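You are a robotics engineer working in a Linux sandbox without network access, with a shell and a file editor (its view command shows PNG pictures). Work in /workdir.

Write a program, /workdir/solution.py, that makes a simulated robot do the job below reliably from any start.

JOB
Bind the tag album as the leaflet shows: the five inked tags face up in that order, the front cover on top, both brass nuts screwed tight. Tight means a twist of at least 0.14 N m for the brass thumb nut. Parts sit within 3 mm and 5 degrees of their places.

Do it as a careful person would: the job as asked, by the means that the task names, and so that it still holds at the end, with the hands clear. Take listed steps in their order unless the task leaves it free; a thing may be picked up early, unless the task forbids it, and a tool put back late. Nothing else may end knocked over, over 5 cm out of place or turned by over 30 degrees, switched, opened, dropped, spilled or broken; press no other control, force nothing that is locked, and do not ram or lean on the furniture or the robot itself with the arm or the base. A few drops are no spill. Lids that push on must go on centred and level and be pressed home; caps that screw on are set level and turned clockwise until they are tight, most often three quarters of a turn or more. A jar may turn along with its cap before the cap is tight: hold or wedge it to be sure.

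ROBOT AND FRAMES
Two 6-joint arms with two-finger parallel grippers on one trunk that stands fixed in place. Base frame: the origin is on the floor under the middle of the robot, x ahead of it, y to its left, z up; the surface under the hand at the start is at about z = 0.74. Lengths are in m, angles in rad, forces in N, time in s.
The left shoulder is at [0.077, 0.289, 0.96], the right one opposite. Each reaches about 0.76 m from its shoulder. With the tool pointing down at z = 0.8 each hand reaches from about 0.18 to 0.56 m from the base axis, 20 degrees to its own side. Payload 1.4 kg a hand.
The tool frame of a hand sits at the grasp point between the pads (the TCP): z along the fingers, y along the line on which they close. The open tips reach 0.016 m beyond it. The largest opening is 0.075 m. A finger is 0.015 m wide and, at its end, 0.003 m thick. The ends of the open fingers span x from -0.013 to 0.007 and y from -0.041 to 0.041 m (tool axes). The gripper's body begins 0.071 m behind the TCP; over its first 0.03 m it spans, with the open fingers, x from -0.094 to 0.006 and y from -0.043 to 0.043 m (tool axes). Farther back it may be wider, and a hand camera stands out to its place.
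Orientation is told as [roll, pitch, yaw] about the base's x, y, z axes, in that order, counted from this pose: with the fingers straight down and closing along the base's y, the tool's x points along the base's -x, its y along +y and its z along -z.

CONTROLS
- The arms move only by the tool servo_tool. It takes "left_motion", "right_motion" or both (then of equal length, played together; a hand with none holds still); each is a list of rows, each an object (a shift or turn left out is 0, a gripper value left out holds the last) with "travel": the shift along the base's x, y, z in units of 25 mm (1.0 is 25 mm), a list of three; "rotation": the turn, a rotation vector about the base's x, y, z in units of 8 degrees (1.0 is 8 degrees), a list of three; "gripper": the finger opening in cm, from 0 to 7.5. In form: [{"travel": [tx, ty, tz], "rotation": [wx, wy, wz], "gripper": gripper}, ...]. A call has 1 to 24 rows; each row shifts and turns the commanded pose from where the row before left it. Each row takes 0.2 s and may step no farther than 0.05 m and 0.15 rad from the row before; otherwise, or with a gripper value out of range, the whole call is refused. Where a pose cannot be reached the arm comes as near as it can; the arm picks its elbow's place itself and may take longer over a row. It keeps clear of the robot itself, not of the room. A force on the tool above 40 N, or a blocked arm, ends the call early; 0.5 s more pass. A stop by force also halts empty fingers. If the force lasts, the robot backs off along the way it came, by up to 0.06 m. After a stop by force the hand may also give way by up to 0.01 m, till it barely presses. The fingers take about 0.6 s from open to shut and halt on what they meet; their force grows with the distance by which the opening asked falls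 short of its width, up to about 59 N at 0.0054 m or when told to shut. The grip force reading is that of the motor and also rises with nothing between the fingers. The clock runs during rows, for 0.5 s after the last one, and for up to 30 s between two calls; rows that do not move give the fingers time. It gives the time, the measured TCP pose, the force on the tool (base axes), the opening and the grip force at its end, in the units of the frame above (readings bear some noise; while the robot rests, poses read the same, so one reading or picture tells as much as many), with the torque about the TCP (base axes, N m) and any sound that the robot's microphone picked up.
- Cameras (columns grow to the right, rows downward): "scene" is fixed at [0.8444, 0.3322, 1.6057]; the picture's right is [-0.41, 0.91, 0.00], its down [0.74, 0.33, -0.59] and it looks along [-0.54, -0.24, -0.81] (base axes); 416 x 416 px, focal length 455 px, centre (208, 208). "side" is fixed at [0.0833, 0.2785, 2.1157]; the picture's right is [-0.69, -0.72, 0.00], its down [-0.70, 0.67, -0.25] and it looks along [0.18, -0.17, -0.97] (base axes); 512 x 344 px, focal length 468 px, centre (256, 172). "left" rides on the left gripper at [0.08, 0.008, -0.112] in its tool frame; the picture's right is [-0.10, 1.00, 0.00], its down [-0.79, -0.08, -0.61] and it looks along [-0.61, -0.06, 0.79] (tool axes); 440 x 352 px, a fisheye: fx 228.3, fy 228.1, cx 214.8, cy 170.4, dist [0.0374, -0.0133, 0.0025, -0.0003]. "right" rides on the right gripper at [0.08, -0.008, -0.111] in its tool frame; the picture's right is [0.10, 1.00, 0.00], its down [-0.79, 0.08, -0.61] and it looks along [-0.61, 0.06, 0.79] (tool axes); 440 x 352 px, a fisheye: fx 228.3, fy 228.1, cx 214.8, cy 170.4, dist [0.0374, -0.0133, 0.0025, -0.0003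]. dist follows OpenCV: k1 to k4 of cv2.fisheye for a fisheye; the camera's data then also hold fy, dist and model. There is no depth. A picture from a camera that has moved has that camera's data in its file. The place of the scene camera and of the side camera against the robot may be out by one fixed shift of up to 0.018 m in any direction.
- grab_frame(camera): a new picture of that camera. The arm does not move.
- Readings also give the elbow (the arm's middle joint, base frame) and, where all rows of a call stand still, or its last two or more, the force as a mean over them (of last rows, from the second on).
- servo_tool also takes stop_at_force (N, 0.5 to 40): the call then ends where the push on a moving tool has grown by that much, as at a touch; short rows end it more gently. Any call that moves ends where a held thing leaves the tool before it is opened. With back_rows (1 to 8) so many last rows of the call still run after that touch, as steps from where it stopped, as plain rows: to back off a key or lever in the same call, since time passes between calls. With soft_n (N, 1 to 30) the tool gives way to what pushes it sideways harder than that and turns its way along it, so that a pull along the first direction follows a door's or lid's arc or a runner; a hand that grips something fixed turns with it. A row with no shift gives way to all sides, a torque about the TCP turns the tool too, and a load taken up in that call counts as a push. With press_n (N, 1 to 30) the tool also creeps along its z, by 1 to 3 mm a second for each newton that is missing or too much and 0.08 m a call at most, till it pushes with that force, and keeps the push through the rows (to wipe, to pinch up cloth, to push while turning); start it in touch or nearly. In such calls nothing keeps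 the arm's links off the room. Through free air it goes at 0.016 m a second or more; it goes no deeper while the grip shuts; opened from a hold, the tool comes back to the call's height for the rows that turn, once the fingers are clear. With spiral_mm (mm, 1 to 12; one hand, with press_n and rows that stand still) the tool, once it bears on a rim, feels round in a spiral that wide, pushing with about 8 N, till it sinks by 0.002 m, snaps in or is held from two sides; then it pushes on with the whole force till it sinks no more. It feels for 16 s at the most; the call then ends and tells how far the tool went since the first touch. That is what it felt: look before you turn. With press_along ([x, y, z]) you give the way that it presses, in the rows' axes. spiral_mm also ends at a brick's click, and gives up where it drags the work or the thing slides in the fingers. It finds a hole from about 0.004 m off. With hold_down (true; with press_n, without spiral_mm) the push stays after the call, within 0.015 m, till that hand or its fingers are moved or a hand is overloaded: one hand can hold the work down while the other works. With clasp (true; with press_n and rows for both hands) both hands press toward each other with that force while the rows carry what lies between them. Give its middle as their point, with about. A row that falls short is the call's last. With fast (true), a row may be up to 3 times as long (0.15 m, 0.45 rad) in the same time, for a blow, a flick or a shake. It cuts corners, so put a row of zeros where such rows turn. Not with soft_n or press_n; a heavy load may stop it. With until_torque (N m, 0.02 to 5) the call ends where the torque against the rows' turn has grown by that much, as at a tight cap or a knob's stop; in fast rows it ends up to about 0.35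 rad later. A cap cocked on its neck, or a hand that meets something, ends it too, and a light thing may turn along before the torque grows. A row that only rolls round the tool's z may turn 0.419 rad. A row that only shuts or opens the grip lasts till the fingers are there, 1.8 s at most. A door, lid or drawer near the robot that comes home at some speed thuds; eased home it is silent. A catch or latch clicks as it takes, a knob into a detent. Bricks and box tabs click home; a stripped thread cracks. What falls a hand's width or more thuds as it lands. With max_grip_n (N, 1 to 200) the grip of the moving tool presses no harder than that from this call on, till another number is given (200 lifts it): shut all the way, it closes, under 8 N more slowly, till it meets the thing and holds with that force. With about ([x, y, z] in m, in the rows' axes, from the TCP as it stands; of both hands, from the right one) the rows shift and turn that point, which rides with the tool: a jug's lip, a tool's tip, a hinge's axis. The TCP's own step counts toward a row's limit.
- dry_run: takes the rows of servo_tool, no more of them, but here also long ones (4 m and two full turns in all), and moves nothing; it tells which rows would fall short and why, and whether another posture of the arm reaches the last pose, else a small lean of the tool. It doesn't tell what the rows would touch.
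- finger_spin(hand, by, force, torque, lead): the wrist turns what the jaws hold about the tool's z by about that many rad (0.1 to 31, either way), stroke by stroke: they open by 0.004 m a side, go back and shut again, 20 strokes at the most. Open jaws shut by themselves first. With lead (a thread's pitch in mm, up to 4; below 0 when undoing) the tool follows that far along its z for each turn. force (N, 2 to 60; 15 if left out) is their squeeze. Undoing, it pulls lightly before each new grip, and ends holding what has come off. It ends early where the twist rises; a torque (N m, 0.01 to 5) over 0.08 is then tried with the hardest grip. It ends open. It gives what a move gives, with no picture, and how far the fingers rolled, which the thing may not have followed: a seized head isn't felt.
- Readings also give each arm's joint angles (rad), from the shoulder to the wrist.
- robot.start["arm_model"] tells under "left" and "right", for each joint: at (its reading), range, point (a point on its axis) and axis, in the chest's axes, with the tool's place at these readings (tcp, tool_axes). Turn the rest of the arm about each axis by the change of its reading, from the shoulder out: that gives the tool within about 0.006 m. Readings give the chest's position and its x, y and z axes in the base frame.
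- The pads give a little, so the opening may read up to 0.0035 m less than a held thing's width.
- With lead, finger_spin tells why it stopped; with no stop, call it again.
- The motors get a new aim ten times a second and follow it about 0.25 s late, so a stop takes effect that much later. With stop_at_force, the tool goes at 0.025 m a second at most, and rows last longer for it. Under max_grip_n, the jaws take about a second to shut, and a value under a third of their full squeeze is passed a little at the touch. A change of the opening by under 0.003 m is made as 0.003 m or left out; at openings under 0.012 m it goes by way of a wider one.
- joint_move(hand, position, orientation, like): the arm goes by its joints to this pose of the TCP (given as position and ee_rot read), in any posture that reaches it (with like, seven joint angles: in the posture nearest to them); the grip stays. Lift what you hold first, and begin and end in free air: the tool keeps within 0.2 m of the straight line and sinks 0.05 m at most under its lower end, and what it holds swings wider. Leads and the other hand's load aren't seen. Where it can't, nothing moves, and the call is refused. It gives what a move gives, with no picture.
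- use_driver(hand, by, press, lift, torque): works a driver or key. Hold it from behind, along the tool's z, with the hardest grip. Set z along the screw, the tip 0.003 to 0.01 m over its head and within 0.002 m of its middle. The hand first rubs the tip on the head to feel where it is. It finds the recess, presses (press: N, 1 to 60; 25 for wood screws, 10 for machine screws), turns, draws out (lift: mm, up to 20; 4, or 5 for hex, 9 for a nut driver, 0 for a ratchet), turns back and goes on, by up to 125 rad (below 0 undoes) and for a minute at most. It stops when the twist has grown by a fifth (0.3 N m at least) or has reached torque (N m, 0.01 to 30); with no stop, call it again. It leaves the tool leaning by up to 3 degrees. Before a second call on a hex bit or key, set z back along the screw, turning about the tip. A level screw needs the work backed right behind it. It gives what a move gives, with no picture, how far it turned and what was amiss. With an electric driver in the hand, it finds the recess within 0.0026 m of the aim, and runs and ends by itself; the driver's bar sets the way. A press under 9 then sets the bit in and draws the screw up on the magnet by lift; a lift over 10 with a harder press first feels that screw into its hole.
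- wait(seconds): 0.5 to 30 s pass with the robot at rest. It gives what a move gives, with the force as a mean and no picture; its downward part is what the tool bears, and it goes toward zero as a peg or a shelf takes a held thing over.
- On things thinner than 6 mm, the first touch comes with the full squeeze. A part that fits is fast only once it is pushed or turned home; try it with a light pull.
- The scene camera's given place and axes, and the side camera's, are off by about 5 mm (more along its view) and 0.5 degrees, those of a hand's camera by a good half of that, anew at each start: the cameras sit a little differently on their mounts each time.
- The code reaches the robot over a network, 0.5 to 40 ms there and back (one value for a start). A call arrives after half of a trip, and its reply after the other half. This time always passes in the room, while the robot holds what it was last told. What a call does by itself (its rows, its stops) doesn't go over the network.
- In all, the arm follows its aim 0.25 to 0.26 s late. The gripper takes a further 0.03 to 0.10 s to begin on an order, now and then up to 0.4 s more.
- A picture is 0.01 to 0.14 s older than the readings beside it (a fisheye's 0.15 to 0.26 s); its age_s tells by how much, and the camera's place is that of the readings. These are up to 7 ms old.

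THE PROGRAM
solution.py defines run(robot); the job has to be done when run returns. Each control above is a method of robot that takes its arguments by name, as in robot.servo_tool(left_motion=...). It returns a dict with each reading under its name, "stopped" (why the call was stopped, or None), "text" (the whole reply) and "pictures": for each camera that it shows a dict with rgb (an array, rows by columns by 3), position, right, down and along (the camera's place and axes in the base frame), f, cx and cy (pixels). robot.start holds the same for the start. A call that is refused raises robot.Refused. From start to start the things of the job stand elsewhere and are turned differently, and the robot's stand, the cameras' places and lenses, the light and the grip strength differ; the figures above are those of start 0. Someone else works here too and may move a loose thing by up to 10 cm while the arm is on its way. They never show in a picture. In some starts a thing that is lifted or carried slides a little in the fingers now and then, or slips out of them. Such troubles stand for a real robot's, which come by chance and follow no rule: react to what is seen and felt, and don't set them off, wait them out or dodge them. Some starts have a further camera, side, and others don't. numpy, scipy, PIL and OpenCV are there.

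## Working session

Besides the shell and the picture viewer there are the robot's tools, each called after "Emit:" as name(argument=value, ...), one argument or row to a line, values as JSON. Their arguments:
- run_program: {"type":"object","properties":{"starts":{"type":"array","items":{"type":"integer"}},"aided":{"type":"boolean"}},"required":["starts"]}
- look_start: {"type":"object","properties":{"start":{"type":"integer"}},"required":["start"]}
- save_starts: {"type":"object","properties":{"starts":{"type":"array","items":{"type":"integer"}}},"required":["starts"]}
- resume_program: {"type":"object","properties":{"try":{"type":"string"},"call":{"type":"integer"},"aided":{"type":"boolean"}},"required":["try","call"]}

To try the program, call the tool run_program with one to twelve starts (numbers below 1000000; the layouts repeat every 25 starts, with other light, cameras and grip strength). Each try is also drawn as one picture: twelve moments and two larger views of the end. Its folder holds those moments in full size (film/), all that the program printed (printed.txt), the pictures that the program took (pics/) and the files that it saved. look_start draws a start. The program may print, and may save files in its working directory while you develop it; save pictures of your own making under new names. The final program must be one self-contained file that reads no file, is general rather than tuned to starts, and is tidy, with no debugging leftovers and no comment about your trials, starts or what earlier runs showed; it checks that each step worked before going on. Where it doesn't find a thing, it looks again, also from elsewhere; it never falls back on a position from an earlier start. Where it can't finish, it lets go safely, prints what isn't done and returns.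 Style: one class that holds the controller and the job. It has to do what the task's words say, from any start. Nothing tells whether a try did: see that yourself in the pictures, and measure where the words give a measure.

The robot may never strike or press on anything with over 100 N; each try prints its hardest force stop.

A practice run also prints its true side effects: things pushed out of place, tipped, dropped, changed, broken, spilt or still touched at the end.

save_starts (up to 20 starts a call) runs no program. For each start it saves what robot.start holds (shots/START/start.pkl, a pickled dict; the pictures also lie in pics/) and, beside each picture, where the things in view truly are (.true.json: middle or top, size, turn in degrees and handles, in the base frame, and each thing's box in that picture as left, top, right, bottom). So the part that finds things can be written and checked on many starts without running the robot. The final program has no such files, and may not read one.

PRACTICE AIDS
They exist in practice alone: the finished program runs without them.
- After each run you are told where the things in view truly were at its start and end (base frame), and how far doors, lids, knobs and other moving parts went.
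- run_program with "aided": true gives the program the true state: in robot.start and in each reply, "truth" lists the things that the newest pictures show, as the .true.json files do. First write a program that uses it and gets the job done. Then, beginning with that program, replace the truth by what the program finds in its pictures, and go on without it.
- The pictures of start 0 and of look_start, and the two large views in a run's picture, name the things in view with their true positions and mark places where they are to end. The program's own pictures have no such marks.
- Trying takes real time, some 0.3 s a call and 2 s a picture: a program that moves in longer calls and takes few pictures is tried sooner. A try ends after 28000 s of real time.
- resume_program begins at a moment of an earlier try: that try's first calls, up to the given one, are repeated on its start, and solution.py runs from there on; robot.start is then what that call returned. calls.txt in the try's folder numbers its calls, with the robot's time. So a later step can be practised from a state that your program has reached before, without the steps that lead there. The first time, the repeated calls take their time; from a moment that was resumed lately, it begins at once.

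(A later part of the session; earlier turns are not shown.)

View /workdir/v/a.png

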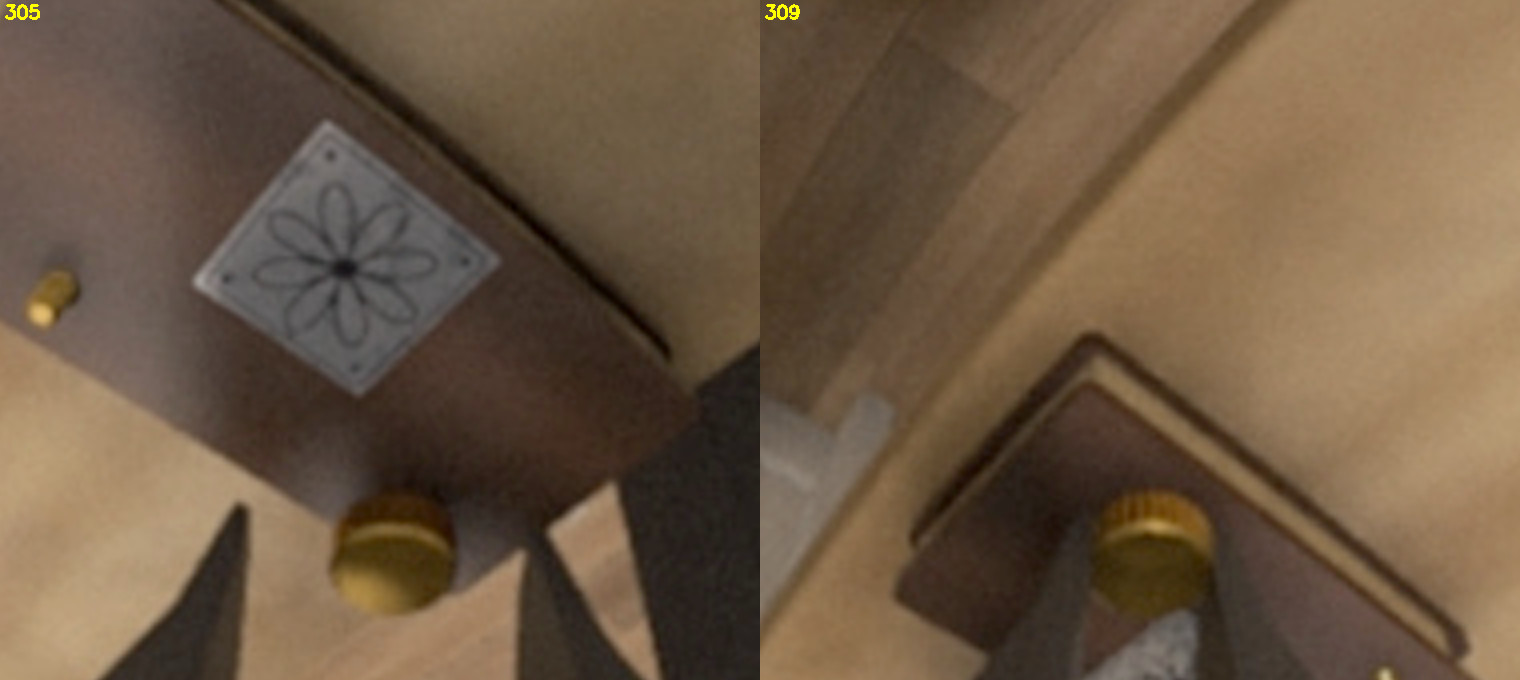

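```bash
cd /workdir && ls && wc -l src/*.py && cat src/00_head.py src/10_move.py
```

```text
a10.py
a11.py
a12.py
a13.py
a2.py
a3.py
a4.py
a5.py
a6.py
a7.py
a8.py
a9.py
built.py
cam.py
col.pkl
col2.pkl
d1.py
d2.py
d3.py
d4.py
devh.py
devlog.py
dv.py
e1.py
exp10.py
exp11.py
exp12.py
exp13.py
exp14.py
exp15.py
exp16.py
exp17.py
exp2.py
exp3.py
exp4.py
exp5.py
exp6.py
exp7.py
exp8.py
exp9.py
full.py
k1.py
kin.py
layouts.pkl
m1.py
m2.py
m3.py
mk.py
mont.py
pics
plot.py
r1.pkl
r2.pkl
runs
shots
solution.py
src
src_v1
start0
t1.py
tr.py
v
vw.py
  193 src/00_head.py
  184 src/10_move.py
  279 src/20_see.py
  139 src/30_find.py
  370 src/40_job.py
 1165 total
"""Binds the tag album: five tags and the front cover onto the posts, then both nuts.

The arms' readings are too rough for the posts, so the hand's camera guides every
approach.  Parts are found by colour and shape; a Kalman filter then fits their outlines
to the edges in each picture and so tracks the parts and the error of the arm's joints.
One arm works at a time while the other waits aside.

Poses are 4x4 matrices.  A part's frame sits in the middle of its top face, x along
its length towards the tags' eyelet, y towards the edge with the holes.
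"""
from itertools import product
from types import SimpleNamespace

import cv2
import numpy as np
from scipy.ndimage import gaussian_filter1d
from scipy.optimize import least_squares
from scipy.spatial.transform import Rotation

SIDES = {"left": 1, "right": -1}
ARM, BACK, COVER = "arm", "album back", "front cover"
TAGS = ("blue tag", "green tag", "yellow tag", "orange tag", "pink tag")  # in the leaflet's order
LEAVES = TAGS + (COVER,)
NUTS = ("first nut", "second nut")
BOARDS = {"left": "left board", "right": "right board"}

TABLE = 0.74
SLAT = 0.008  # the leaves wait on slats of this height
POSTS = np.array([[-0.034, 0.018], [0.030, 0.018]])
POST_HEIGHT = 0.025
NUT_HEIGHT = 0.012
NUT_SOCKET = 0.0037  # a nut slides this far onto its post before the thread takes
PITCH = 0.0008
STROKE = 1.6  # the wrist turns a nut from this roll to its opposite
STROKE_LEAN = 0.15  # brings the wrist nearly over the nut

TIP = np.array([0.005, 0.0, 0.015])  # middle of the fingertips in the tool frame
PAD = np.array([0.002, 0.0, 0.011])  # where the pads hold a round thing best
JOINTS = [0, 1, 3, 4, 5, 6]  # the readings that belong to real joints
FRICTION = np.array([0.008, 0.032, 0.018, 0.022, 0.018, 0.015])  # first guess of how far each joint trails
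SCATTER = np.array([0.002, 0.003, 0.003, 0.003, 0.002, 0.002])  # how well a joint can be stopped
STIFFNESS = np.array([80.0, 80.0, 80.0, 10.0, 10.0, 10.0])  # N m a radian
ARM_DOUBT = np.array([0.015, 0.025, 0.035, 0.04, 0.04, 0.04])  # how far a joint may be from its reading
BENT_ELBOW = 0.5

SURVEY = ((0.42, 0.33), (0.53, 0.36), (0.55, 0.22), (0.42, 0.18), (0.53, 0.05), (0.40, 0.02))  # spots on a hand's side
CELL = 0.002
GRID = np.stack(np.meshgrid(np.arange(0.16, 0.74, CELL), np.arange(-0.6, 0.6, CELL)), -1)

# Mean and spread of the logarithms of red to green, blue to green and green, counted from the table's colour.
COLOURS = {"wood": ((0, 0, 0), (0.04, 0.06, 0.22)),
           "grey": ((-0.25, 0.4, -0.1), (0.04, 0.06, 0.3)),
           "brown": ((0.05, 0.2, -0.7), (0.06, 0.08, 0.3)),
           "brass": ((0.01, -0.38, -0.1), (0.06, 0.14, 0.3)),
           "blue": ((-0.45, 1.0, -0.5), (0.12, 0.2, 0.4)),
           "green": ((-0.75, -0.5, -0.1), (0.16, 0.2, 0.35)),
           "yellow": ((-0.07, -0.9, 0.1), (0.07, 0.35, 0.35)),
           "orange": ((0.4, -0.7, -0.4), (0.13, 0.28, 0.35)),
           "pink": ((0.42, 0.65, -0.4), (0.17, 0.13, 0.4))}


def turn(vector):
    return cv2.Rodrigues(np.asarray(vector, float))[0]


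def pose(place=(0, 0, 0), axes=None):
    result = np.eye(4)
    result[:3, 3] = place
    if axes is not None:
        result[:3, :3] = axes
    return result


def flat(x, y, z=0.0, yaw=0.0):
    return pose((x, y, z), turn((0, 0, yaw)))


def inv(a):
    return pose(-a[:3, :3].T @ a[:3, 3], a[:3, :3].T)


def apply(a, points):
    return np.asarray(points) @ a[:3, :3].T + a[:3, 3]


def rotvec(axes):
    return Rotation.from_matrix(axes).as_rotvec()


def gap(a, b):
    """Shift and turn, in the base's axes, that take pose a to pose b."""
    return np.r_[b[:3, 3] - a[:3, 3], rotvec(b[:3, :3] @ a[:3, :3].T)]


def shifted(a, step):
    return pose(a[:3, 3] + step[:3], turn(step[3:]) @ a[:3, :3])


def raised(a, height):
    return pose(a[:3, 3] + [0, 0, height], a[:3, :3])


def yaw_of(a):
    return np.arctan2(-a[0, 1], a[1, 1])


def wrap(angle):
    return (angle + np.pi) % (2 * np.pi) - np.pi


def tool_axes(yaw=0.0, lean=0.0):
    """Fingers down, leaning forward by lean, with the whole hand turned by yaw."""
    return turn((0, 0, yaw)) @ turn((0, -lean, 0)) @ np.diag([-1.0, 1.0, -1.0])


def grip_pose(point, yaw, lean, spot=PAD):
    """Tool pose with a spot of the hand at the point."""
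    axes = tool_axes(yaw, lean)
    return pose(point - axes @ spot, axes)


def tolerances(frame, *sizes):
    """Weights for misses along and about the axes of a frame."""
    return np.kron(np.eye(2), frame[:3, :3].T) / np.array(sizes)[:, None]


def rectangle(length, width, cut=0.0):
    x, y = length / 2, width / 2
    corners = [(x, cut - y), (x, y - cut), (x - cut, y), (-x, y), (-x, -y), (x - cut, -y)]
    return np.array(corners if cut else corners[:2] + corners[3:5])


def edge_marks(outline, drop, corner=0.0, pitch=0.006):
    """Short stretches of an outline to look for: x, y, outward normal, length, side and depth of the lower edge."""
    marks = []
    for side, (a, b) in enumerate(zip(outline, np.roll(outline, -1, 0))):
        size = np.linalg.norm(b - a)
        along, span = (b - a) / size, size - 2 * corner
        count = max(1, round(span / pitch))
        marks += [[*(a + along * (corner + span * (i + 0.5) / count)), along[1], -along[0], span / count, side, drop]
                  for i in range(count)]
    return np.array(marks)


def make_shapes():
    """What each part looks like.

    level is the height of its top where it waits; mixes of red, green and blue fall across its edge from the inside out.
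    """
    def shape(outline, thickness, level, colour, mixes, marks):
        return SimpleNamespace(outline=outline, width=np.ptp(outline[:, 1]), thickness=thickness, level=TABLE + level,
                               colour=colour, mixes=np.array(mixes, np.float32), marks=marks)

    tag, plate, board = rectangle(0.108, 0.054, 0.008), rectangle(0.114, 0.058), rectangle(0.26, 0.26)
    emblem_marks = edge_marks(rectangle(0.03, 0.03)[::-1] - [0, 0.01], 0, 0.003)
    emblem_marks[:, 5] += 4
    rim = 0.0095 * np.array([(np.cos(a), np.sin(a)) for a in np.arange(24) * np.pi / 12])
    rim_marks = edge_marks(rim, 0.0074)
    rim_marks[:, 5] //= 3
    inks = ((-1, 0, 1), (-0.7, 1.2, -0.5), (0, 1, -1), (1, -1, 0), (0.7, -1.1, 0.4))
    shapes = {name: shape(tag, 0.0024, 0.0104 + SLAT, name.split()[0], [ink], edge_marks(tag, 0, 0.002))
              for name, ink in zip(TAGS, inks)}
    shapes[COVER] = shape(plate, 0.0048, 0.0128 + SLAT, "brown", [(-0.3, -0.5, 0), (1, 0, -1)],
                          np.vstack([edge_marks(plate, 0.0048, 0.004), emblem_marks]))
    shapes[BACK] = shape(plate, 0.0058, 0.0058, "brown", [(-0.5, -0.3, 0)], edge_marks(plate, 0.0058, 0.004))
    for name in BOARDS.values():
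        shapes[name] = shape(board, 0.008, 0.008, "grey", [(-1, 0, 1)], edge_marks(board, 0.008, 0.005, 0.0125))
    for name in NUTS:
        shapes[name] = shape(rim, 0.0074, 0.008 + NUT_HEIGHT, "brass", [(0.15, 0.35, -1)], rim_marks)
    return shapes


SHAPES = make_shapes()
SLOTS = {name: slice(6 * i, 6 * i + 6) for i, name in enumerate((ARM, *SHAPES))}


class AlbumBinder:
    def __init__(self, robot):
        self.robot = robot
        self.reading = robot.start
        self.arms = {hand: self.make_arm(hand) for hand in SIDES}
        self.arm = self.arms["right"]  # the arm at work
        self.places = {}  # pose of each tracked part: in the world, or on its carrier
        self.carriers = {}  # the arm for the part that it holds, the album's back for what is on the posts
        self.hints = {}  # where the parts that are not tracked were last seen
        self.spread = np.zeros((6 * len(SLOTS),) * 2)  # joint covariance of the arm's error and the places
        self.doubt(ARM, ARM_DOUBT)
        self.origin = None  # joint readings at which the held part was taken
        self.stack = []  # leaves on the posts
        self.turned = {}  # for each nut on a post, how far it has been turned
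        self.twists = {nut: [] for nut in NUTS}  # the torques read on the way
        self.tight = []

    # ------------------------------------------------------------------ arms

    def make_arm(self, hand):
        model = self.robot.start["arm_model"][hand]
        chest = pose(self.reading["chest position"], turn(rotvec(np.transpose(self.reading["chest axes"]))))
        axes = np.array(model["axis"])[JOINTS]
        tool = self.read_pose(hand)
        return SimpleNamespace(
            hand=hand, zero=np.array(model["at"])[JOINTS], limits=np.array(model["range"])[JOINTS],
            points=apply(chest, model["point"])[JOINTS],
            axes=axes / np.linalg.norm(axes, axis=1)[:, None] @ chest[:3, :3].T,
            rest=chest @ pose(model["tcp"], turn(rotvec(np.transpose(model["tool_axes"])))),
            mount=inv(tool) @ self.camera_pose(self.robot.start["pictures"][hand]),
            angles=np.array(self.reading[hand + "_joint angles"])[JOINTS],
            offset=np.zeros(6),  # true joint angles less the read ones
            lag=np.array([-FRICTION, FRICTION]),  # command less reading after a move down, and after one up
            command=tool, known=(None, None), woods=[])

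    def read(self, quantity):
        return self.reading[f"{self.arm.hand}_{quantity}"]

    def read_pose(self, hand):
        axes = Rotation.from_euler("xyz", self.reading[hand + "_ee_rot"]).as_matrix() @ tool_axes()
        return pose(self.reading[hand + "_position"], axes)

    def forward(self, angles):
        """Tool pose at these joint angles, and its Jacobian in the base's axes."""
        arm, chain, axes, points = self.arm, np.eye(4), [], []
        if not np.array_equal(angles, arm.known[0]):
            for axis, point, angle in zip(arm.axes, arm.points, angles - arm.zero):
                axes.append(chain[:3, :3] @ axis)
                points.append(apply(chain, point))
                spin = turn(axis * angle)
                chain = chain @ pose(point - spin @ point, spin)
            tool = chain @ arm.rest
            arm.known = angles.copy(), (tool, np.vstack([np.cross(axes, tool[:3, 3] - points).T, np.transpose(axes)]))
        return arm.known[1]

    def tool(self, angles=None):
        """Where the tool truly is at the present or the given readings, as far as the pictures have shown."""
        return self.forward((self.arm.angles if angles is None else angles) + self.arm.offset)[0].copy()

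    def jacobian(self):
        return self.forward(self.arm.angles + self.arm.offset)[1]

    def heading(self, point):
        x, y = point[:2] - self.arm.points[0, :2]
        return np.arctan2(y, x)

    def distance(self, hand, point):
        return np.linalg.norm(point[:2] - self.arms[hand].points[0, :2])

    def nearest(self, point):
        return min(SIDES, key=lambda hand: self.distance(hand, point))

    def solve(self, goal, near=None):
        """Joint readings at which the tool truly is at the goal, or None where that is out of easy reach."""
        arm, heading = self.arm, self.heading(goal[:3, 3])
        sense = np.sign(arm.axes[0, 2])
        usual = np.array([sense * heading, 0.5, 1.4, 1.1, 1.57, -sense * wrap(yaw_of(goal) - heading)])
        angles = usual if near is None else near
        for _ in range(30):
            tool, jacobian = self.forward(angles + arm.offset)
            miss = gap(tool, goal)
            if np.abs(miss).max() < 1e-6:
                inside = (angles > arm.limits[:, 0] + 0.05).all() and (angles < arm.limits[:, 1] - 0.05).all()
                return angles if inside and angles[2] > BENT_ELBOW else None
            step = np.linalg.solve(jacobian.T @ jacobian + 1e-6 * np.eye(6), jacobian.T @ miss)
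            angles = angles + step / max(1, np.abs(step).max() / 0.3)
        return None

    def reaches(self, *goals):
        """Whether the arm gets to these poses from above, with some room to correct."""
        solutions = (self.solve(raised(goal, height)) for goal in goals for height in (0, 0.06))
        return all(angles is not None and angles[2] > BENT_ELBOW + 0.15
                   and np.abs(self.arm.limits - angles[:, None]).min() > 0.11 for angles in solutions)

    def note(self, reply):
        """Takes in new readings; after a move the joints, and a part in the fingers, are known less well."""
        self.reading = reply
        angles = np.array(self.read("joint angles"))[JOINTS]
        moved, self.arm.angles = np.abs(angles - self.arm.angles), angles
        self.doubt(ARM, min(moved.max(), 0.004) + 0.02 * moved + 0.005 * moved.max(), keep=True)
        if self.held():
            self.doubt(self.held(), min(moved.max(), 0.2) * np.array([0.01, 0.002, 0.005, 0.08, 0.15, 0.05]), keep=True)

    def send(self, commands, grip=None, **options):
        """Plays commanded poses as rows, cutting up any step that is too long for one."""
        arm, rows = self.arm, []
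        for command in commands:
            step = gap(arm.command, command)
            count = 1 + int(max(np.linalg.norm(step[:3]) / 0.048, np.linalg.norm(step[3:]) / 0.145))
            rows += [{"travel": (step[:3] / count / 0.025).tolist(),
                      "rotation": (step[3:] / count / np.radians(8)).tolist()}] * count
            arm.command = command
        if grip is not None:
            rows[0] = dict(rows[0], gripper=100 * grip)
        for first in range(0, len(rows), 24):
            self.note(self.robot.servo_tool(**{arm.hand + "_motion": rows[first:first + 24]}, **options))
            if self.reading["stopped"] or "out of reach" in self.reading["text"]:
                arm.command = self.read_pose(arm.hand)
                raise RuntimeError(f"the {arm.hand} arm stopped early ({self.reading['stopped'] or 'out of reach'})")

    def follow(self, path, grip=None, press=0.0):
        """Takes the joints through these readings, leading each by its friction.

        They come to rest at the end, or with press keep bearing down by about that many newtons.
        """
        arm = self.arm
        steps = np.diff([arm.angles, *path], axis=0)
        slack = arm.lag.mean(0)
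        aims = path + np.where(np.abs(steps) > 1e-6, np.where(steps > 0, arm.lag[1], arm.lag[0]), slack)
        if press:
            aims = aims - [press * self.forward(angles)[1][2] / STIFFNESS for angles in path]
        aims = [*aims, aims[-1], aims[-1]] + ([] if press else [path[-1] + slack])
        self.send([self.forward(aim)[0] for aim in aims], grip)
        run = steps[-4:].sum(0)
        rate = 0.4 * np.clip(np.abs(run) / 0.008, 0, 1) * (run * steps[-1] > 0) * (not press)
        arm.lag[(run > 0).astype(int), range(6)] += rate * np.clip(path[-1] - arm.angles, -0.02, 0.02)
        arm.lag = np.clip(arm.lag, np.outer([-2, 0], FRICTION) - 0.004, np.outer([0, 2], FRICTION) + 0.004)

    def shares(self, end, pace):
        """Shares of the way to these readings, one a row, that slow down towards its end."""
        length = np.abs(end - self.arm.angles).max()
        return np.sin(np.linspace(0, np.pi / 2, 3 + int(1.5 * length / pace))[1:])

    def drive(self, end, pace):
        self.follow(self.arm.angles + np.outer(self.shares(end, pace), end - self.arm.angles))

    def move(self, goal, pace=0.12, grip=None, press=0.0):
        """Takes the pads along a straight line to a pose."""
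        start, end = self.arm.angles, self.solve(goal)
        if end is None:
            raise RuntimeError(f"a pose is out of the {self.arm.hand} arm's reach")
        first, last, path = apply(self.tool(), PAD), apply(goal, PAD), []
        for share in self.shares(end, pace):
            angles = start + share * (end - start)
            axes = self.tool(angles)[:3, :3]
            straight = self.solve(pose(first + share * (last - first) - axes @ PAD, axes), angles)
            path.append(angles if straight is None else straight)
        self.follow(np.array(path), grip, press)

    def rise(self, height):
        """Lifts the tool: straight up where it can, else by the shoulder."""
        goal = raised(self.tool(), height)
        if self.solve(goal) is None:
            self.drive(self.arm.angles + np.eye(6)[1] * height / self.jacobian()[2, 1], 0.05)
        else:
            self.move(goal, 0.05)

    def nudge(self, goal, weights):
        """Corrects a small miss with the joints that promise the best result: each one used adds some scatter."""
        effect, miss = weights @ self.jacobian(), weights @ gap(self.tool(), goal)
        options = []
        for used in np.array(list(product((0, 1), repeat=6)))[1:]:
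            columns = effect * used
            step = np.linalg.solve(columns.T @ columns + np.eye(6) / 0.1 ** 2, columns.T @ miss)
            options.append((np.sum((columns @ step - miss) ** 2) + np.sum((columns * SCATTER) ** 2), step))
        self.drive(self.arm.angles + min(options, key=lambda option: option[0])[1], 0.02)

    def set_grip(self, opening, force=200):
        self.send([self.arm.command] * 3, opening, max_grip_n=force)
        return self.read("width")

    def restart_command(self):
        """In free air, makes the commanded pose a known one again after a call that ended early."""
        here = self.read_pose(self.arm.hand)
        orientation = Rotation.from_matrix(here[:3, :3] @ tool_axes().T).as_euler("xyz")
        self.note(self.robot.joint_move(hand=self.arm.hand, position=here[:3, 3].tolist(),
                                        orientation=orientation.tolist(), like=list(self.read("joint angles"))))
        self.arm.command = here

    def park(self):
        side = SIDES[self.arm.hand]
        self.rise(max(0.0, TABLE + 0.13 - self.tool()[2, 3]))
        self.move(pose((0.24, 0.45 * side, 0.93), tool_axes(0.6 * side, 0.1)))

    def use(self, hand):
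        """Hands the work to an arm, which then has to find the parts for itself."""
        if hand != self.arm.hand:
            self.park()
            self.forget_all()
            self.arm = self.arms[hand]
```

```bash
cd /workdir && cat src/20_see.py
```

```text
    # ------------------------------------------------------------------ what is where

    def place(self, name):
        if name == ARM:
            return self.tool()
        return self.place(self.carriers[name]) @ self.places[name] if name in self.carriers else self.places[name]

    def chain(self, name):
        return [name] + (self.chain(self.carriers[name]) if name in self.carriers else [])

    def held(self):
        return next((name for name, carrier in self.carriers.items() if carrier == ARM), None)

    def stack_height(self):
        return sum(SHAPES[name].thickness for name in self.stack)

    def doubt(self, name, sigmas, keep=False):
        """Sets how unsure a pose is along and about its own axes; with keep, adds to that."""
        slot = SLOTS[name]
        if not keep:
            self.spread[slot, :] = self.spread[:, slot] = 0
        self.spread[slot, slot] += np.diag(np.square(sigmas))

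    def put(self, name, place, sigmas, carrier=None):
        """Notes a part's place, in the world or on a carrier."""
        self.places[name] = place
        self.carriers.pop(name, None)
        if carrier:
            self.carriers[name] = carrier
        self.doubt(name, sigmas)

    def lay(self, name, place, sigma):
        """Notes a part as lying about level at a place known to about sigma; a leaf may lie on or against anything."""
        height, tilt = (0.006, 0.04) if name in LEAVES else (0.0005, 0) if name in NUTS else (0, 0)
        spin = 0 if name in NUTS else min(sigma / 0.06, 0.1)
        self.put(name, flat(*place[:3, 3], yaw_of(place)), [sigma, sigma, height, tilt, tilt, spin])

    def load_album(self):
        """Notes what is on the album's posts: the top leaf and the nuts."""
        for name in [name for name, carrier in self.carriers.items() if carrier == BACK]:
            self.forget(name)
        for name in self.stack[-1:]:
            self.put(name, flat(0, 0, self.stack_height()), [0.0006, 0.0006, 0.0003, 0.004, 0.002, 0.012], BACK)
        for name, angle in self.turned.items():
            foot = max(POST_HEIGHT - NUT_SOCKET - PITCH * angle / (2 * np.pi), self.stack_height())
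            self.put(name, flat(*POSTS[NUTS.index(name)], foot + NUT_HEIGHT), [0.0004, 0.0004, 0.001, 0, 0, 0], BACK)

    def forget(self, name):
        """Stops tracking a part and what it carries."""
        for other in [other for other, carrier in self.carriers.items() if carrier == name]:
            self.forget(other)
        if name in self.places:
            self.hints[name] = self.place(name)
            self.put(name, None, np.zeros(6))
            del self.places[name]

    def forget_all(self):
        for name in list(self.places):
            self.forget(name)
        self.doubt(ARM, ARM_DOUBT)

    def whereabouts(self, name):
        return self.place(name) if name in self.places else self.hints.get(name)

    def floor(self, point):
        """Height of what lies under a point: the album, a board or the table."""
        for name in (BACK, *BOARDS.values()):
            place = self.whereabouts(name)
            if place is not None and (np.abs(apply(inv(place), point)[:2]) < SHAPES[name].outline.max(0)).all():
                return SHAPES[name].level + (self.stack_height() if name == BACK else 0)
        return TABLE

    def memory(self):
        return dict(self.places), dict(self.carriers), self.spread.copy(), self.arm.offset

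    def recall(self, memory):
        places, carriers, spread, self.arm.offset = memory
        self.places, self.carriers, self.spread = dict(places), dict(carriers), spread.copy()

    # ------------------------------------------------------------------ pictures

    @staticmethod
    def camera_pose(picture):
        axes = np.transpose([picture["right"], picture["down"], picture["along"]])
        return pose(picture["position"], turn(rotvec(axes)))

    def make_view(self, picture):
        view = SimpleNamespace(image=picture["rgb"].astype(np.float32), dist=picture["dist"],
                               focal=np.array([picture["f"], picture["fy"]]),
                               centre=np.array([picture["cx"], picture["cy"]]), opening=self.read("width"))
        finger = np.array([[0.007, 0, 0.016], [0.007, 0.003, 0.016], [0.002, 0, 0.016], [0.007, 0, -0.07],
                           [0.007, 0.026, -0.052], [0.007, 0.027, -0.068], [-0.07, 0, -0.07], [-0.07, 0.02, -0.07]])
        fingers = [(finger + [0, view.opening / 2, 0]) * [1, side, 1] for side in (-1, 1)]
        body = list(product((0.007, -0.09), (-0.056, 0.056), (-0.063, -0.2)))
        view.gripper = [self.shadow(view, corners) for corners in fingers + [body]]
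        return view

    def pixels(self, view, points):
        """Pixels of points given in the tool frame."""
        p = apply(inv(self.arm.mount), points)
        radius = np.maximum(np.hypot(p[..., 0], p[..., 1]), 1e-12)
        angle = np.minimum(np.arctan2(radius, p[..., 2]), 1.6)
        bent = angle * np.polyval([*view.dist[::-1], 1.0], angle ** 2)
        return p[..., :2] * (bent / radius)[..., None] * view.focal + view.centre

    @staticmethod
    def sample(image, pixels):
        at = pixels.reshape(-1, pixels.shape[-2], 2).astype(np.float32)
        return cv2.remap(image, at, None, cv2.INTER_LINEAR).reshape(*pixels.shape[:-1], *image.shape[2:])

    def in_tool(self, name):
        return inv(self.tool()) @ self.place(name)

    def shadow(self, view, corners):
        """Outline in the picture of the convex body with these corners (tool frame)."""
        points = np.asarray(corners)
        blends = np.linspace(0, 0.5, 3)[:, None, None, None]
        pixels = self.pixels(view, points[:, None] * blends + points[None] * (1 - blends)).reshape(-1, 2)
        return cv2.convexHull(pixels.astype(np.float32))[:, 0]

    def part_shadow(self, view, name):
        shape = SHAPES[name]
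        depth = self.stack_height() if name in self.stack else NUT_HEIGHT if name in NUTS else shape.thickness
        corners = [(x, y, z) for x, y in shape.outline[::max(1, len(shape.outline) // 12)] for z in (0, -depth)]
        return self.shadow(view, apply(self.in_tool(name), corners))

    def shadows_over(self, view, level):
        """Outlines of everything that can hide what lies at this level."""
        above = [name for name in self.places if name not in BOARDS.values()
                 and self.place(name)[2, 3] > level + 0.0005 and self.in_tool(name)[2, 3] > -0.05]
        return view.gripper + [self.part_shadow(view, name) for name in above]

    @staticmethod
    def clearance(view, pixels, shadows):
        """How many pixels each one lies from the picture's rim and from the given outlines."""
        half = np.array(view.image.shape[1::-1]) / 2
        clear = np.minimum((half - np.abs(pixels - half)).min(-1), 245 - np.linalg.norm(pixels - half, axis=-1))
        for outline in shadows:
            sides = np.roll(outline, -1, 0) - outline
            normals = sides[:, ::-1] * [1, -1] / np.maximum(np.linalg.norm(sides, axis=1), 1e-6)[:, None]
            clear = np.minimum(clear, (pixels @ normals.T - (outline * normals).sum(1)).max(-1))
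        return clear

    def calibrate(self, views):
        """Corrects the camera's place on the hand so that the fingertips appear where they are."""
        image = np.sort([view.image.mean(2) for view in views], axis=0)[len(views) // 2]
        image = cv2.resize(image, None, fx=4, fy=4, interpolation=cv2.INTER_CUBIC)
        tips = np.array([[0.007, side * (views[0].opening / 2 + 0.0016), 0.0148] for side in (-1, 1)])
        seen = []
        for x, y in ((self.pixels(views[0], tips) + 0.5) * 4).astype(int):
            patch = image[y - 60:y + 60, x - 60:x + 60]
            dark = patch < (np.percentile(patch, 5) + np.median(patch[:60])) / 2
            labels = cv2.connectedComponents(dark.astype(np.uint8))[1]
            rows, columns = np.nonzero(labels == np.bincount(labels[-1], dark[-1]).argmax())
            end = rows < rows.min() + 6
            seen.append(np.array([columns[end].mean() + 0.5 + x - 60, rows.min() + y - 60]) / 4 - 0.5)
        found = least_squares(lambda shift: (self.pixels(views[0], tips + shift) - seen).ravel(), np.zeros(3))
        if np.abs(found.fun).max() > 1.0 or np.linalg.norm(found.x) > 0.009:
            return False
        self.arm.mount[:3, 3] -= found.x
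        return True

    # ------------------------------------------------------------------ tracking by edges

    def marks(self, view, name, shadows):
        """The visible marks of a part's outline and how their pixels follow the unknown poses."""
        shape, frame = SHAPES[name], self.in_tool(name)
        eye = apply(inv(frame), self.arm.mount[:3, 3])
        xy, out, size, side, drop = np.hsplit(shape.marks, [2, 4, 5, 6])
        facing = ((eye[:2] - xy) * out).sum(1) > 0
        local = np.c_[xy, -drop[:, 0] * facing]
        along = np.c_[-out[:, 1], out[:, 0], np.zeros(len(xy))] * size
        strip = self.pixels(view, apply(frame, local[:, None] + along[:, None] * np.linspace(-0.42, 0.42, 7)[:, None]))
        points, pixel = apply(frame, local), strip[:, 3]
        run = strip[:, -1] - strip[:, 0]
        length = np.maximum(np.linalg.norm(run, axis=1), 1e-9)
        normal = run[:, ::-1] * [-1, 1] / length[:, None]
        moved = self.pixels(view, points[:, None] + 1e-5 * np.eye(3)) - pixel[:, None]
        slope = (moved * normal[:, None]).sum(2) / 1e-5
        jacobian = np.zeros((len(xy), len(self.spread)))
        for link in self.chain(name):
            if link != ARM:
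                frame = self.in_tool(link)
                own = slope @ frame[:3, :3]
                jacobian[:, SLOTS[link]] = np.c_[own, np.cross(apply(inv(frame), points), own)]
        if ARM not in self.chain(name):
            joints = np.kron(np.eye(2), self.tool()[:3, :3].T) @ self.jacobian()
            jacobian[:, SLOTS[ARM]] = -np.c_[slope, np.cross(points, slope)] @ joints
        clear = self.clearance(view, strip[:, ::3], shadows).min(1)
        keep = (clear > 3) & (length > 0.8) & (np.linalg.norm(points, axis=1) < 0.4)
        room = np.minimum(clear - 2, 0.4 * shape.width * np.linalg.norm(slope, axis=1))
        return SimpleNamespace(strip=strip[keep], normal=normal[keep], jacobian=jacobian[keep], room=room[keep],
                               side=side[keep, 0].astype(int))

    def find_edges(self, view, name, marks):
        """Offset along the normal, and strength, of the best edge within reach of each mark."""
        steps = np.arange(-np.ceil(marks.reach.max()) - 3, np.ceil(marks.reach.max()) + 3.1, 0.5)
        lines = marks.strip[:, :, None] + marks.normal[:, None, None] * steps[:, None]
        profile = self.sample(view.image, lines).mean(1) @ SHAPES[name].mixes.T
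        fall = (-2 * gaussian_filter1d(profile, 1.6, axis=1, order=1, mode="nearest")).max(2)
        peak = (fall[:, 1:-1] >= fall[:, :-2]) & (fall[:, 1:-1] >= fall[:, 2:])
        distance = np.abs(steps[1:-1]) / marks.reach[:, None]
        merit = np.where(peak & (distance <= 1), fall[:, 1:-1] * (1 - 0.4 * distance ** 2), 0)
        rows, best = np.arange(len(fall)), merit.argmax(1) + 1
        before, strength, after = (fall[rows, best + i] for i in (-1, 0, 1))
        offset = steps[best] + 0.25 * (after - before) / np.maximum(2 * strength - before - after, 1e-6)
        return offset, np.where(merit.max(1) > 0, strength, 0)

    def correct(self, step):
        self.arm.offset = self.arm.offset + step[SLOTS[ARM]]
        for name, place in self.places.items():
            self.places[name] = place @ pose(step[SLOTS[name]][:3], turn(step[SLOTS[name]][3:]))

    def fit(self, view, widest=16):
        """One update of the arm's error and the parts' places from their edges in a picture."""
        prior, total, posterior = self.spread, np.zeros(len(self.spread)), self.spread
        for round_ in range(7):
            if round_ in (0, 2, 4):
                shadows = {name: self.shadows_over(view, self.place(name)[2, 3]) for name in self.places}
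            edges = {}
            for name in self.places:
                marks = self.marks(view, name, shadows[name])
                if len(marks.side):
                    sigma = np.sqrt(np.einsum("ij,ij->i", marks.jacobian @ prior, marks.jacobian))
                    marks.reach = np.maximum(np.minimum(np.minimum(2.5 * sigma, widest) * 0.55 ** round_, marks.room), 2.2)
                    marks.offset, strength = self.find_edges(view, name, marks)
                    marks.trust = np.clip((strength - 1.5) / 4, 0, 1)
                    marks.variance = 0.2 ** 2 + 0.12 ** 2 * np.bincount(marks.side)[marks.side]
                    edges[name] = marks
            if not edges:
                break
            jacobian, offset, reach, trust, variance = (
                np.concatenate([getattr(marks, key) for marks in edges.values()])
                for key in ("jacobian", "offset", "reach", "trust", "variance"))
            step = np.zeros(len(prior))
            for tightness in (0.8, 0.5, 0.3, 0.25):
                weight = trust / variance / (1 + ((offset - jacobian @ step) / (tightness * reach)) ** 2) ** 2
                weight *= (2.2 / reach) ** 2
                posterior = np.linalg.solve(np.eye(len(prior)) + prior @ (jacobian.T * weight) @ jacobian, prior)
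                step = posterior @ jacobian.T @ (weight * (offset + jacobian @ total)) - total
            total += step
            self.correct(step)
        self.spread = (posterior + posterior.T) / 2
        view.edges = edges
        for marks in edges.values():
            marks.met = (marks.trust > 0.3) & (np.abs(marks.offset) < 0.9)

    def support(self, view, name):
        """For each visible mark of a part and of what it carries, whether it met an edge."""
        return np.concatenate([[], *(marks.met for other, marks in view.edges.items() if name in self.chain(other))])

    def track(self, view):
        """Fits the tracked parts to a picture and drops those that are plainly not where they should be."""
        slid = False
        while True:
            memory = self.memory()
            self.fit(view)
            support = {name: self.support(view, name) for name in self.places if self.carriers.get(name) != BACK}
            shares = {name: met.mean() for name, met in support.items() if len(met) >= 8}
            worst = min(shares, key=shares.get, default=None)
            if worst is None or shares[worst] > 0.4 or (slid and worst == self.held()):
                return
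            self.recall(memory)
            self.say("lost", worst, round(shares[worst], 2), len(support[worst]))  #D
            if worst == self.held():
                self.doubt(worst, [0.006, 0.001, 0.003, 0.04, 0.12, 0.04], keep=True)
                slid = True
            else:
                self.forget(worst)

    def look(self, *wanted):
        """Takes a picture, updates what is tracked and searches it for the wanted parts that are not."""
        view = self.make_view(self.robot.grab_frame(camera=self.arm.hand)["pictures"][self.arm.hand])
        self.track(view)
        for name in wanted:
            if name not in self.places:
                self.find(view, name)
        return view
```

```bash
cd /workdir && cat src/30_find.py
```

```text
    # ------------------------------------------------------------------ finding by colour and shape

    def chart(self, view, level, colour):
        """How much each cell of a level looks like a colour: 1 for yes, -1 for no, 0 where it is hidden."""
        points = apply(inv(self.tool()), np.dstack([GRID, np.full(GRID.shape[:2], level)]))
        pixels = self.pixels(view, points)
        seen = (np.linalg.norm(points, axis=2) < 0.42) & (self.clearance(view, pixels, []) > 2)
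        seen[seen] = self.clearance(view, pixels[seen], self.shadows_over(view, level + 0.02)) > 1
        rgb = self.sample(cv2.GaussianBlur(view.image, (0, 0), 0.9), pixels)[seen] + 1
        wood = (np.abs(np.log(rgb[:, ::2] / rgb[:, 1:2]) - [0.28, -0.45]) < 0.2).all(1) & (GRID[seen][:, 0] > 0.35)
        if wood.sum() > 3000:
            self.arm.woods.append(np.median(rgb[wood], axis=0))
        chart = np.zeros(GRID.shape[:2], np.float32)
        if self.arm.woods:
            logs = np.log(rgb / np.median(self.arm.woods, axis=0) + 0.03)
            features = logs[:, [0, 2, 1]] - logs[:, 1:2] * [1, 1, 0]
            means, spreads = np.array(list(COLOURS.values()), np.float32).transpose(1, 0, 2)
            odds = (1 + np.square((features[:, None] - means) / spreads).sum(2) / 6) ** -4.5 / spreads.prod(1)
            kin = [name == colour or {name, colour} == {"brass", "yellow"} for name in COLOURS]
            chart[seen] = 2 * odds[:, kin].sum(1) / odds.sum(1) - 1
        return chart

    @staticmethod
    def stencil(outline, yaw):
        """A filter that answers to a band of colour inside an outline and none outside it."""
        half = int(np.linalg.norm(outline, axis=1).max() / CELL) + 6
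        corners = outline @ turn((0, 0, yaw))[:2, :2].T / CELL + half
        body = cv2.fillConvexPoly(np.zeros((2 * half + 1,) * 2, np.uint8), np.round(corners * 16).astype(np.int32), 1, 8, 4)
        inner = body * (cv2.distanceTransform(body, cv2.DIST_L2, 3) <= 6)
        outer = (1 - body) * (cv2.distanceTransform(1 - body, cv2.DIST_L2, 3) <= 4)
        return (inner / inner.sum() - outer / outer.sum()).astype(np.float32) / 2

    def candidates(self, view, name, level):
        """The likeliest level poses of a part, up to half a turn."""
        shape = SHAPES[name]
        chart = self.chart(view, level, shape.colour)
        if (chart > 0).sum() < 0.3 * cv2.contourArea((shape.outline / CELL).astype(np.float32)):
            return
        yaws = np.radians([0] if name in NUTS else range(-45, 45, 5) if name in BOARDS.values() else range(-90, 90, 6))
        scores = np.array([cv2.filter2D(chart, -1, self.stencil(shape.outline, yaw), borderType=cv2.BORDER_CONSTANT)
                           for yaw in yaws])
        best = scores.max(0)
        for _ in range(4):
            cell = np.unravel_index(best.argmax(), best.shape)
            view.score = best[cell]  #D
            if best[cell] < (0.33 if name in BOARDS.values() else 0.6 if name in NUTS else 0.5):
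                return
            yield flat(*GRID[cell], level, yaws[scores[:, cell[0], cell[1]].argmax()])
            best[np.linalg.norm(GRID - GRID[cell], axis=2) < shape.width] = 0

    def bears_signs(self, view, name):
        """Tells the two brown plates apart, and which way round they lie: by the cover's emblem and the back's posts."""
        if name == COVER:
            self.say("signs", view.edges[COVER].met[view.edges[COVER].side >= 4].sum())  #D
            return view.edges[COVER].met[view.edges[COVER].side >= 4].sum() >= 11
        feet = np.array([(*post, z) for post in POSTS for z in (0.003, 0.006, 0.009)])
        pixels = self.pixels(view, apply(self.in_tool(BACK), [feet, feet * [-1, -1, 1], feet * [1, 0, 0]]))
        rgb = self.sample(view.image, pixels) + 8
        posts, opposite, plain = np.log(rgb[..., 1] / rgb[..., 2]).mean(1)
        self.say("signs", posts - plain, opposite - plain)  #D
        return posts > max(opposite, plain) + 0.15

    def suits(self, name, place):
        """Whether a part could lie there: a board on its own side, a loose nut on firm ground and not the other one."""
        if name in BOARDS.values():
            return (place[1, 3] > 0) == (name == BOARDS["left"])
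        if name in NUTS:
            others = [self.place(other)[:2, 3] for other in NUTS if other in self.places]
            return (abs(self.floor(place[:3, 3]) + NUT_HEIGHT - place[2, 3]) < 0.001
                    and all(np.linalg.norm(other - place[:2, 3]) > 0.016 for other in others))
        return True

    def find(self, view, name):
        """Searches a picture for a part, and tracks it if its outline fits.  The album is known by its top leaf."""
        top = self.stack[-1] if name == BACK and self.stack else name
        height = self.stack_height() if name == BACK else 0
        levels = [SHAPES[name].level + height]
        if name in NUTS and self.stack:
            levels += [TABLE + NUT_HEIGHT, SHAPES[BACK].level + self.stack_height() + NUT_HEIGHT]
        last_yaw, memory = yaw_of(self.hints.get(name, np.eye(4))), self.memory()
        for place in (place for level in levels for place in self.candidates(view, top, level) if self.suits(top, place)):
            yaw = last_yaw + wrap(2 * (yaw_of(place) - last_yaw)) / 2
            for flip in (0, np.pi) if top in (BACK, COVER) else (0,):
                self.lay(name, flat(*place[:2, 3], place[2, 3] - height, yaw + flip), 0.003)
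                if name == BACK:
                    self.load_album()
                self.fit(view, 7)
                met = view.edges[top].met if top in view.edges else np.zeros(1)
                self.say("try", name, round(float(view.score), 2), len(met), round(np.mean(met), 2))  #D
                shown, fits = len(met) / len(SHAPES[top].marks), met.mean() > (0.8 if name in NUTS else 0.55)
                if shown > 0.35 and fits and (top not in (BACK, COVER) or self.bears_signs(view, top)):
                    return
                self.recall(memory)

    def sight(self, x, y, distance):
        """Moves the camera to where it sees a spot on the table past the fingers, or past the side of what they hold."""
        point = np.array([x, y, TABLE])
        line = turn((-0.5 * SIDES[self.arm.hand] * (self.held() in LEAVES), -0.35, 0))[:, 2]
        for lean in np.arange(0.1, 0.65, 0.1):
            goal = grip_pose(point, self.heading(point), lean, self.arm.mount[:3, 3] + distance * line)
            if self.solve(goal) is not None:
                self.move(goal, grip=None if self.held() else 0.075)
                return True
        return False

    def survey(self, hand):
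        """Looks over a hand's side of the table for the loose parts, and learns how its camera sits."""
        self.use(hand)
        loose = [name for name in (BACK, *LEAVES, *NUTS) if name not in (*self.stack, *self.turned)
                 and (name not in self.hints or self.nearest(self.hints[name][:3, 3]) == hand)]
        views = []
        for shift in (0, -0.06):
            views += [self.look(BOARDS[hand], *loose) for x, y in SURVEY if self.sight(x + shift, y * SIDES[hand], 0.3)]
            if BOARDS[hand] in self.places and self.calibrate(views):
                break
        self.forget_all()

    def hand_for(self, name):
        """The hand nearer to a part; one that is missing is first searched for on both sides."""
        for hand in sorted(SIDES, key=lambda hand: hand != self.arm.hand):
            if self.whereabouts(name) is None:
                self.survey(hand)
        if self.whereabouts(name) is None:
            raise RuntimeError(f"the {name} is nowhere to be seen")
        return self.nearest(self.whereabouts(name)[:3, 3])

    def locate(self, name):
        """Finds a part anew: first where it was last seen, then round about."""
        self.forget(name)
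        x, y = self.hints[name][:2, 3]
        for dx, dy in ((0, 0), (0.05, 0), (-0.08, 0), (0, 0.1), (0, -0.1), (0.11, 0)):
            if self.sight(x + dx, y + dy, 0.28 if dx or dy else 0.24):
                self.look(BOARDS[self.arm.hand], name)
                if name in self.places:
                    return
        if not self.held():
            del self.hints[name]
        raise RuntimeError(f"the {name} is no longer where it was")
```

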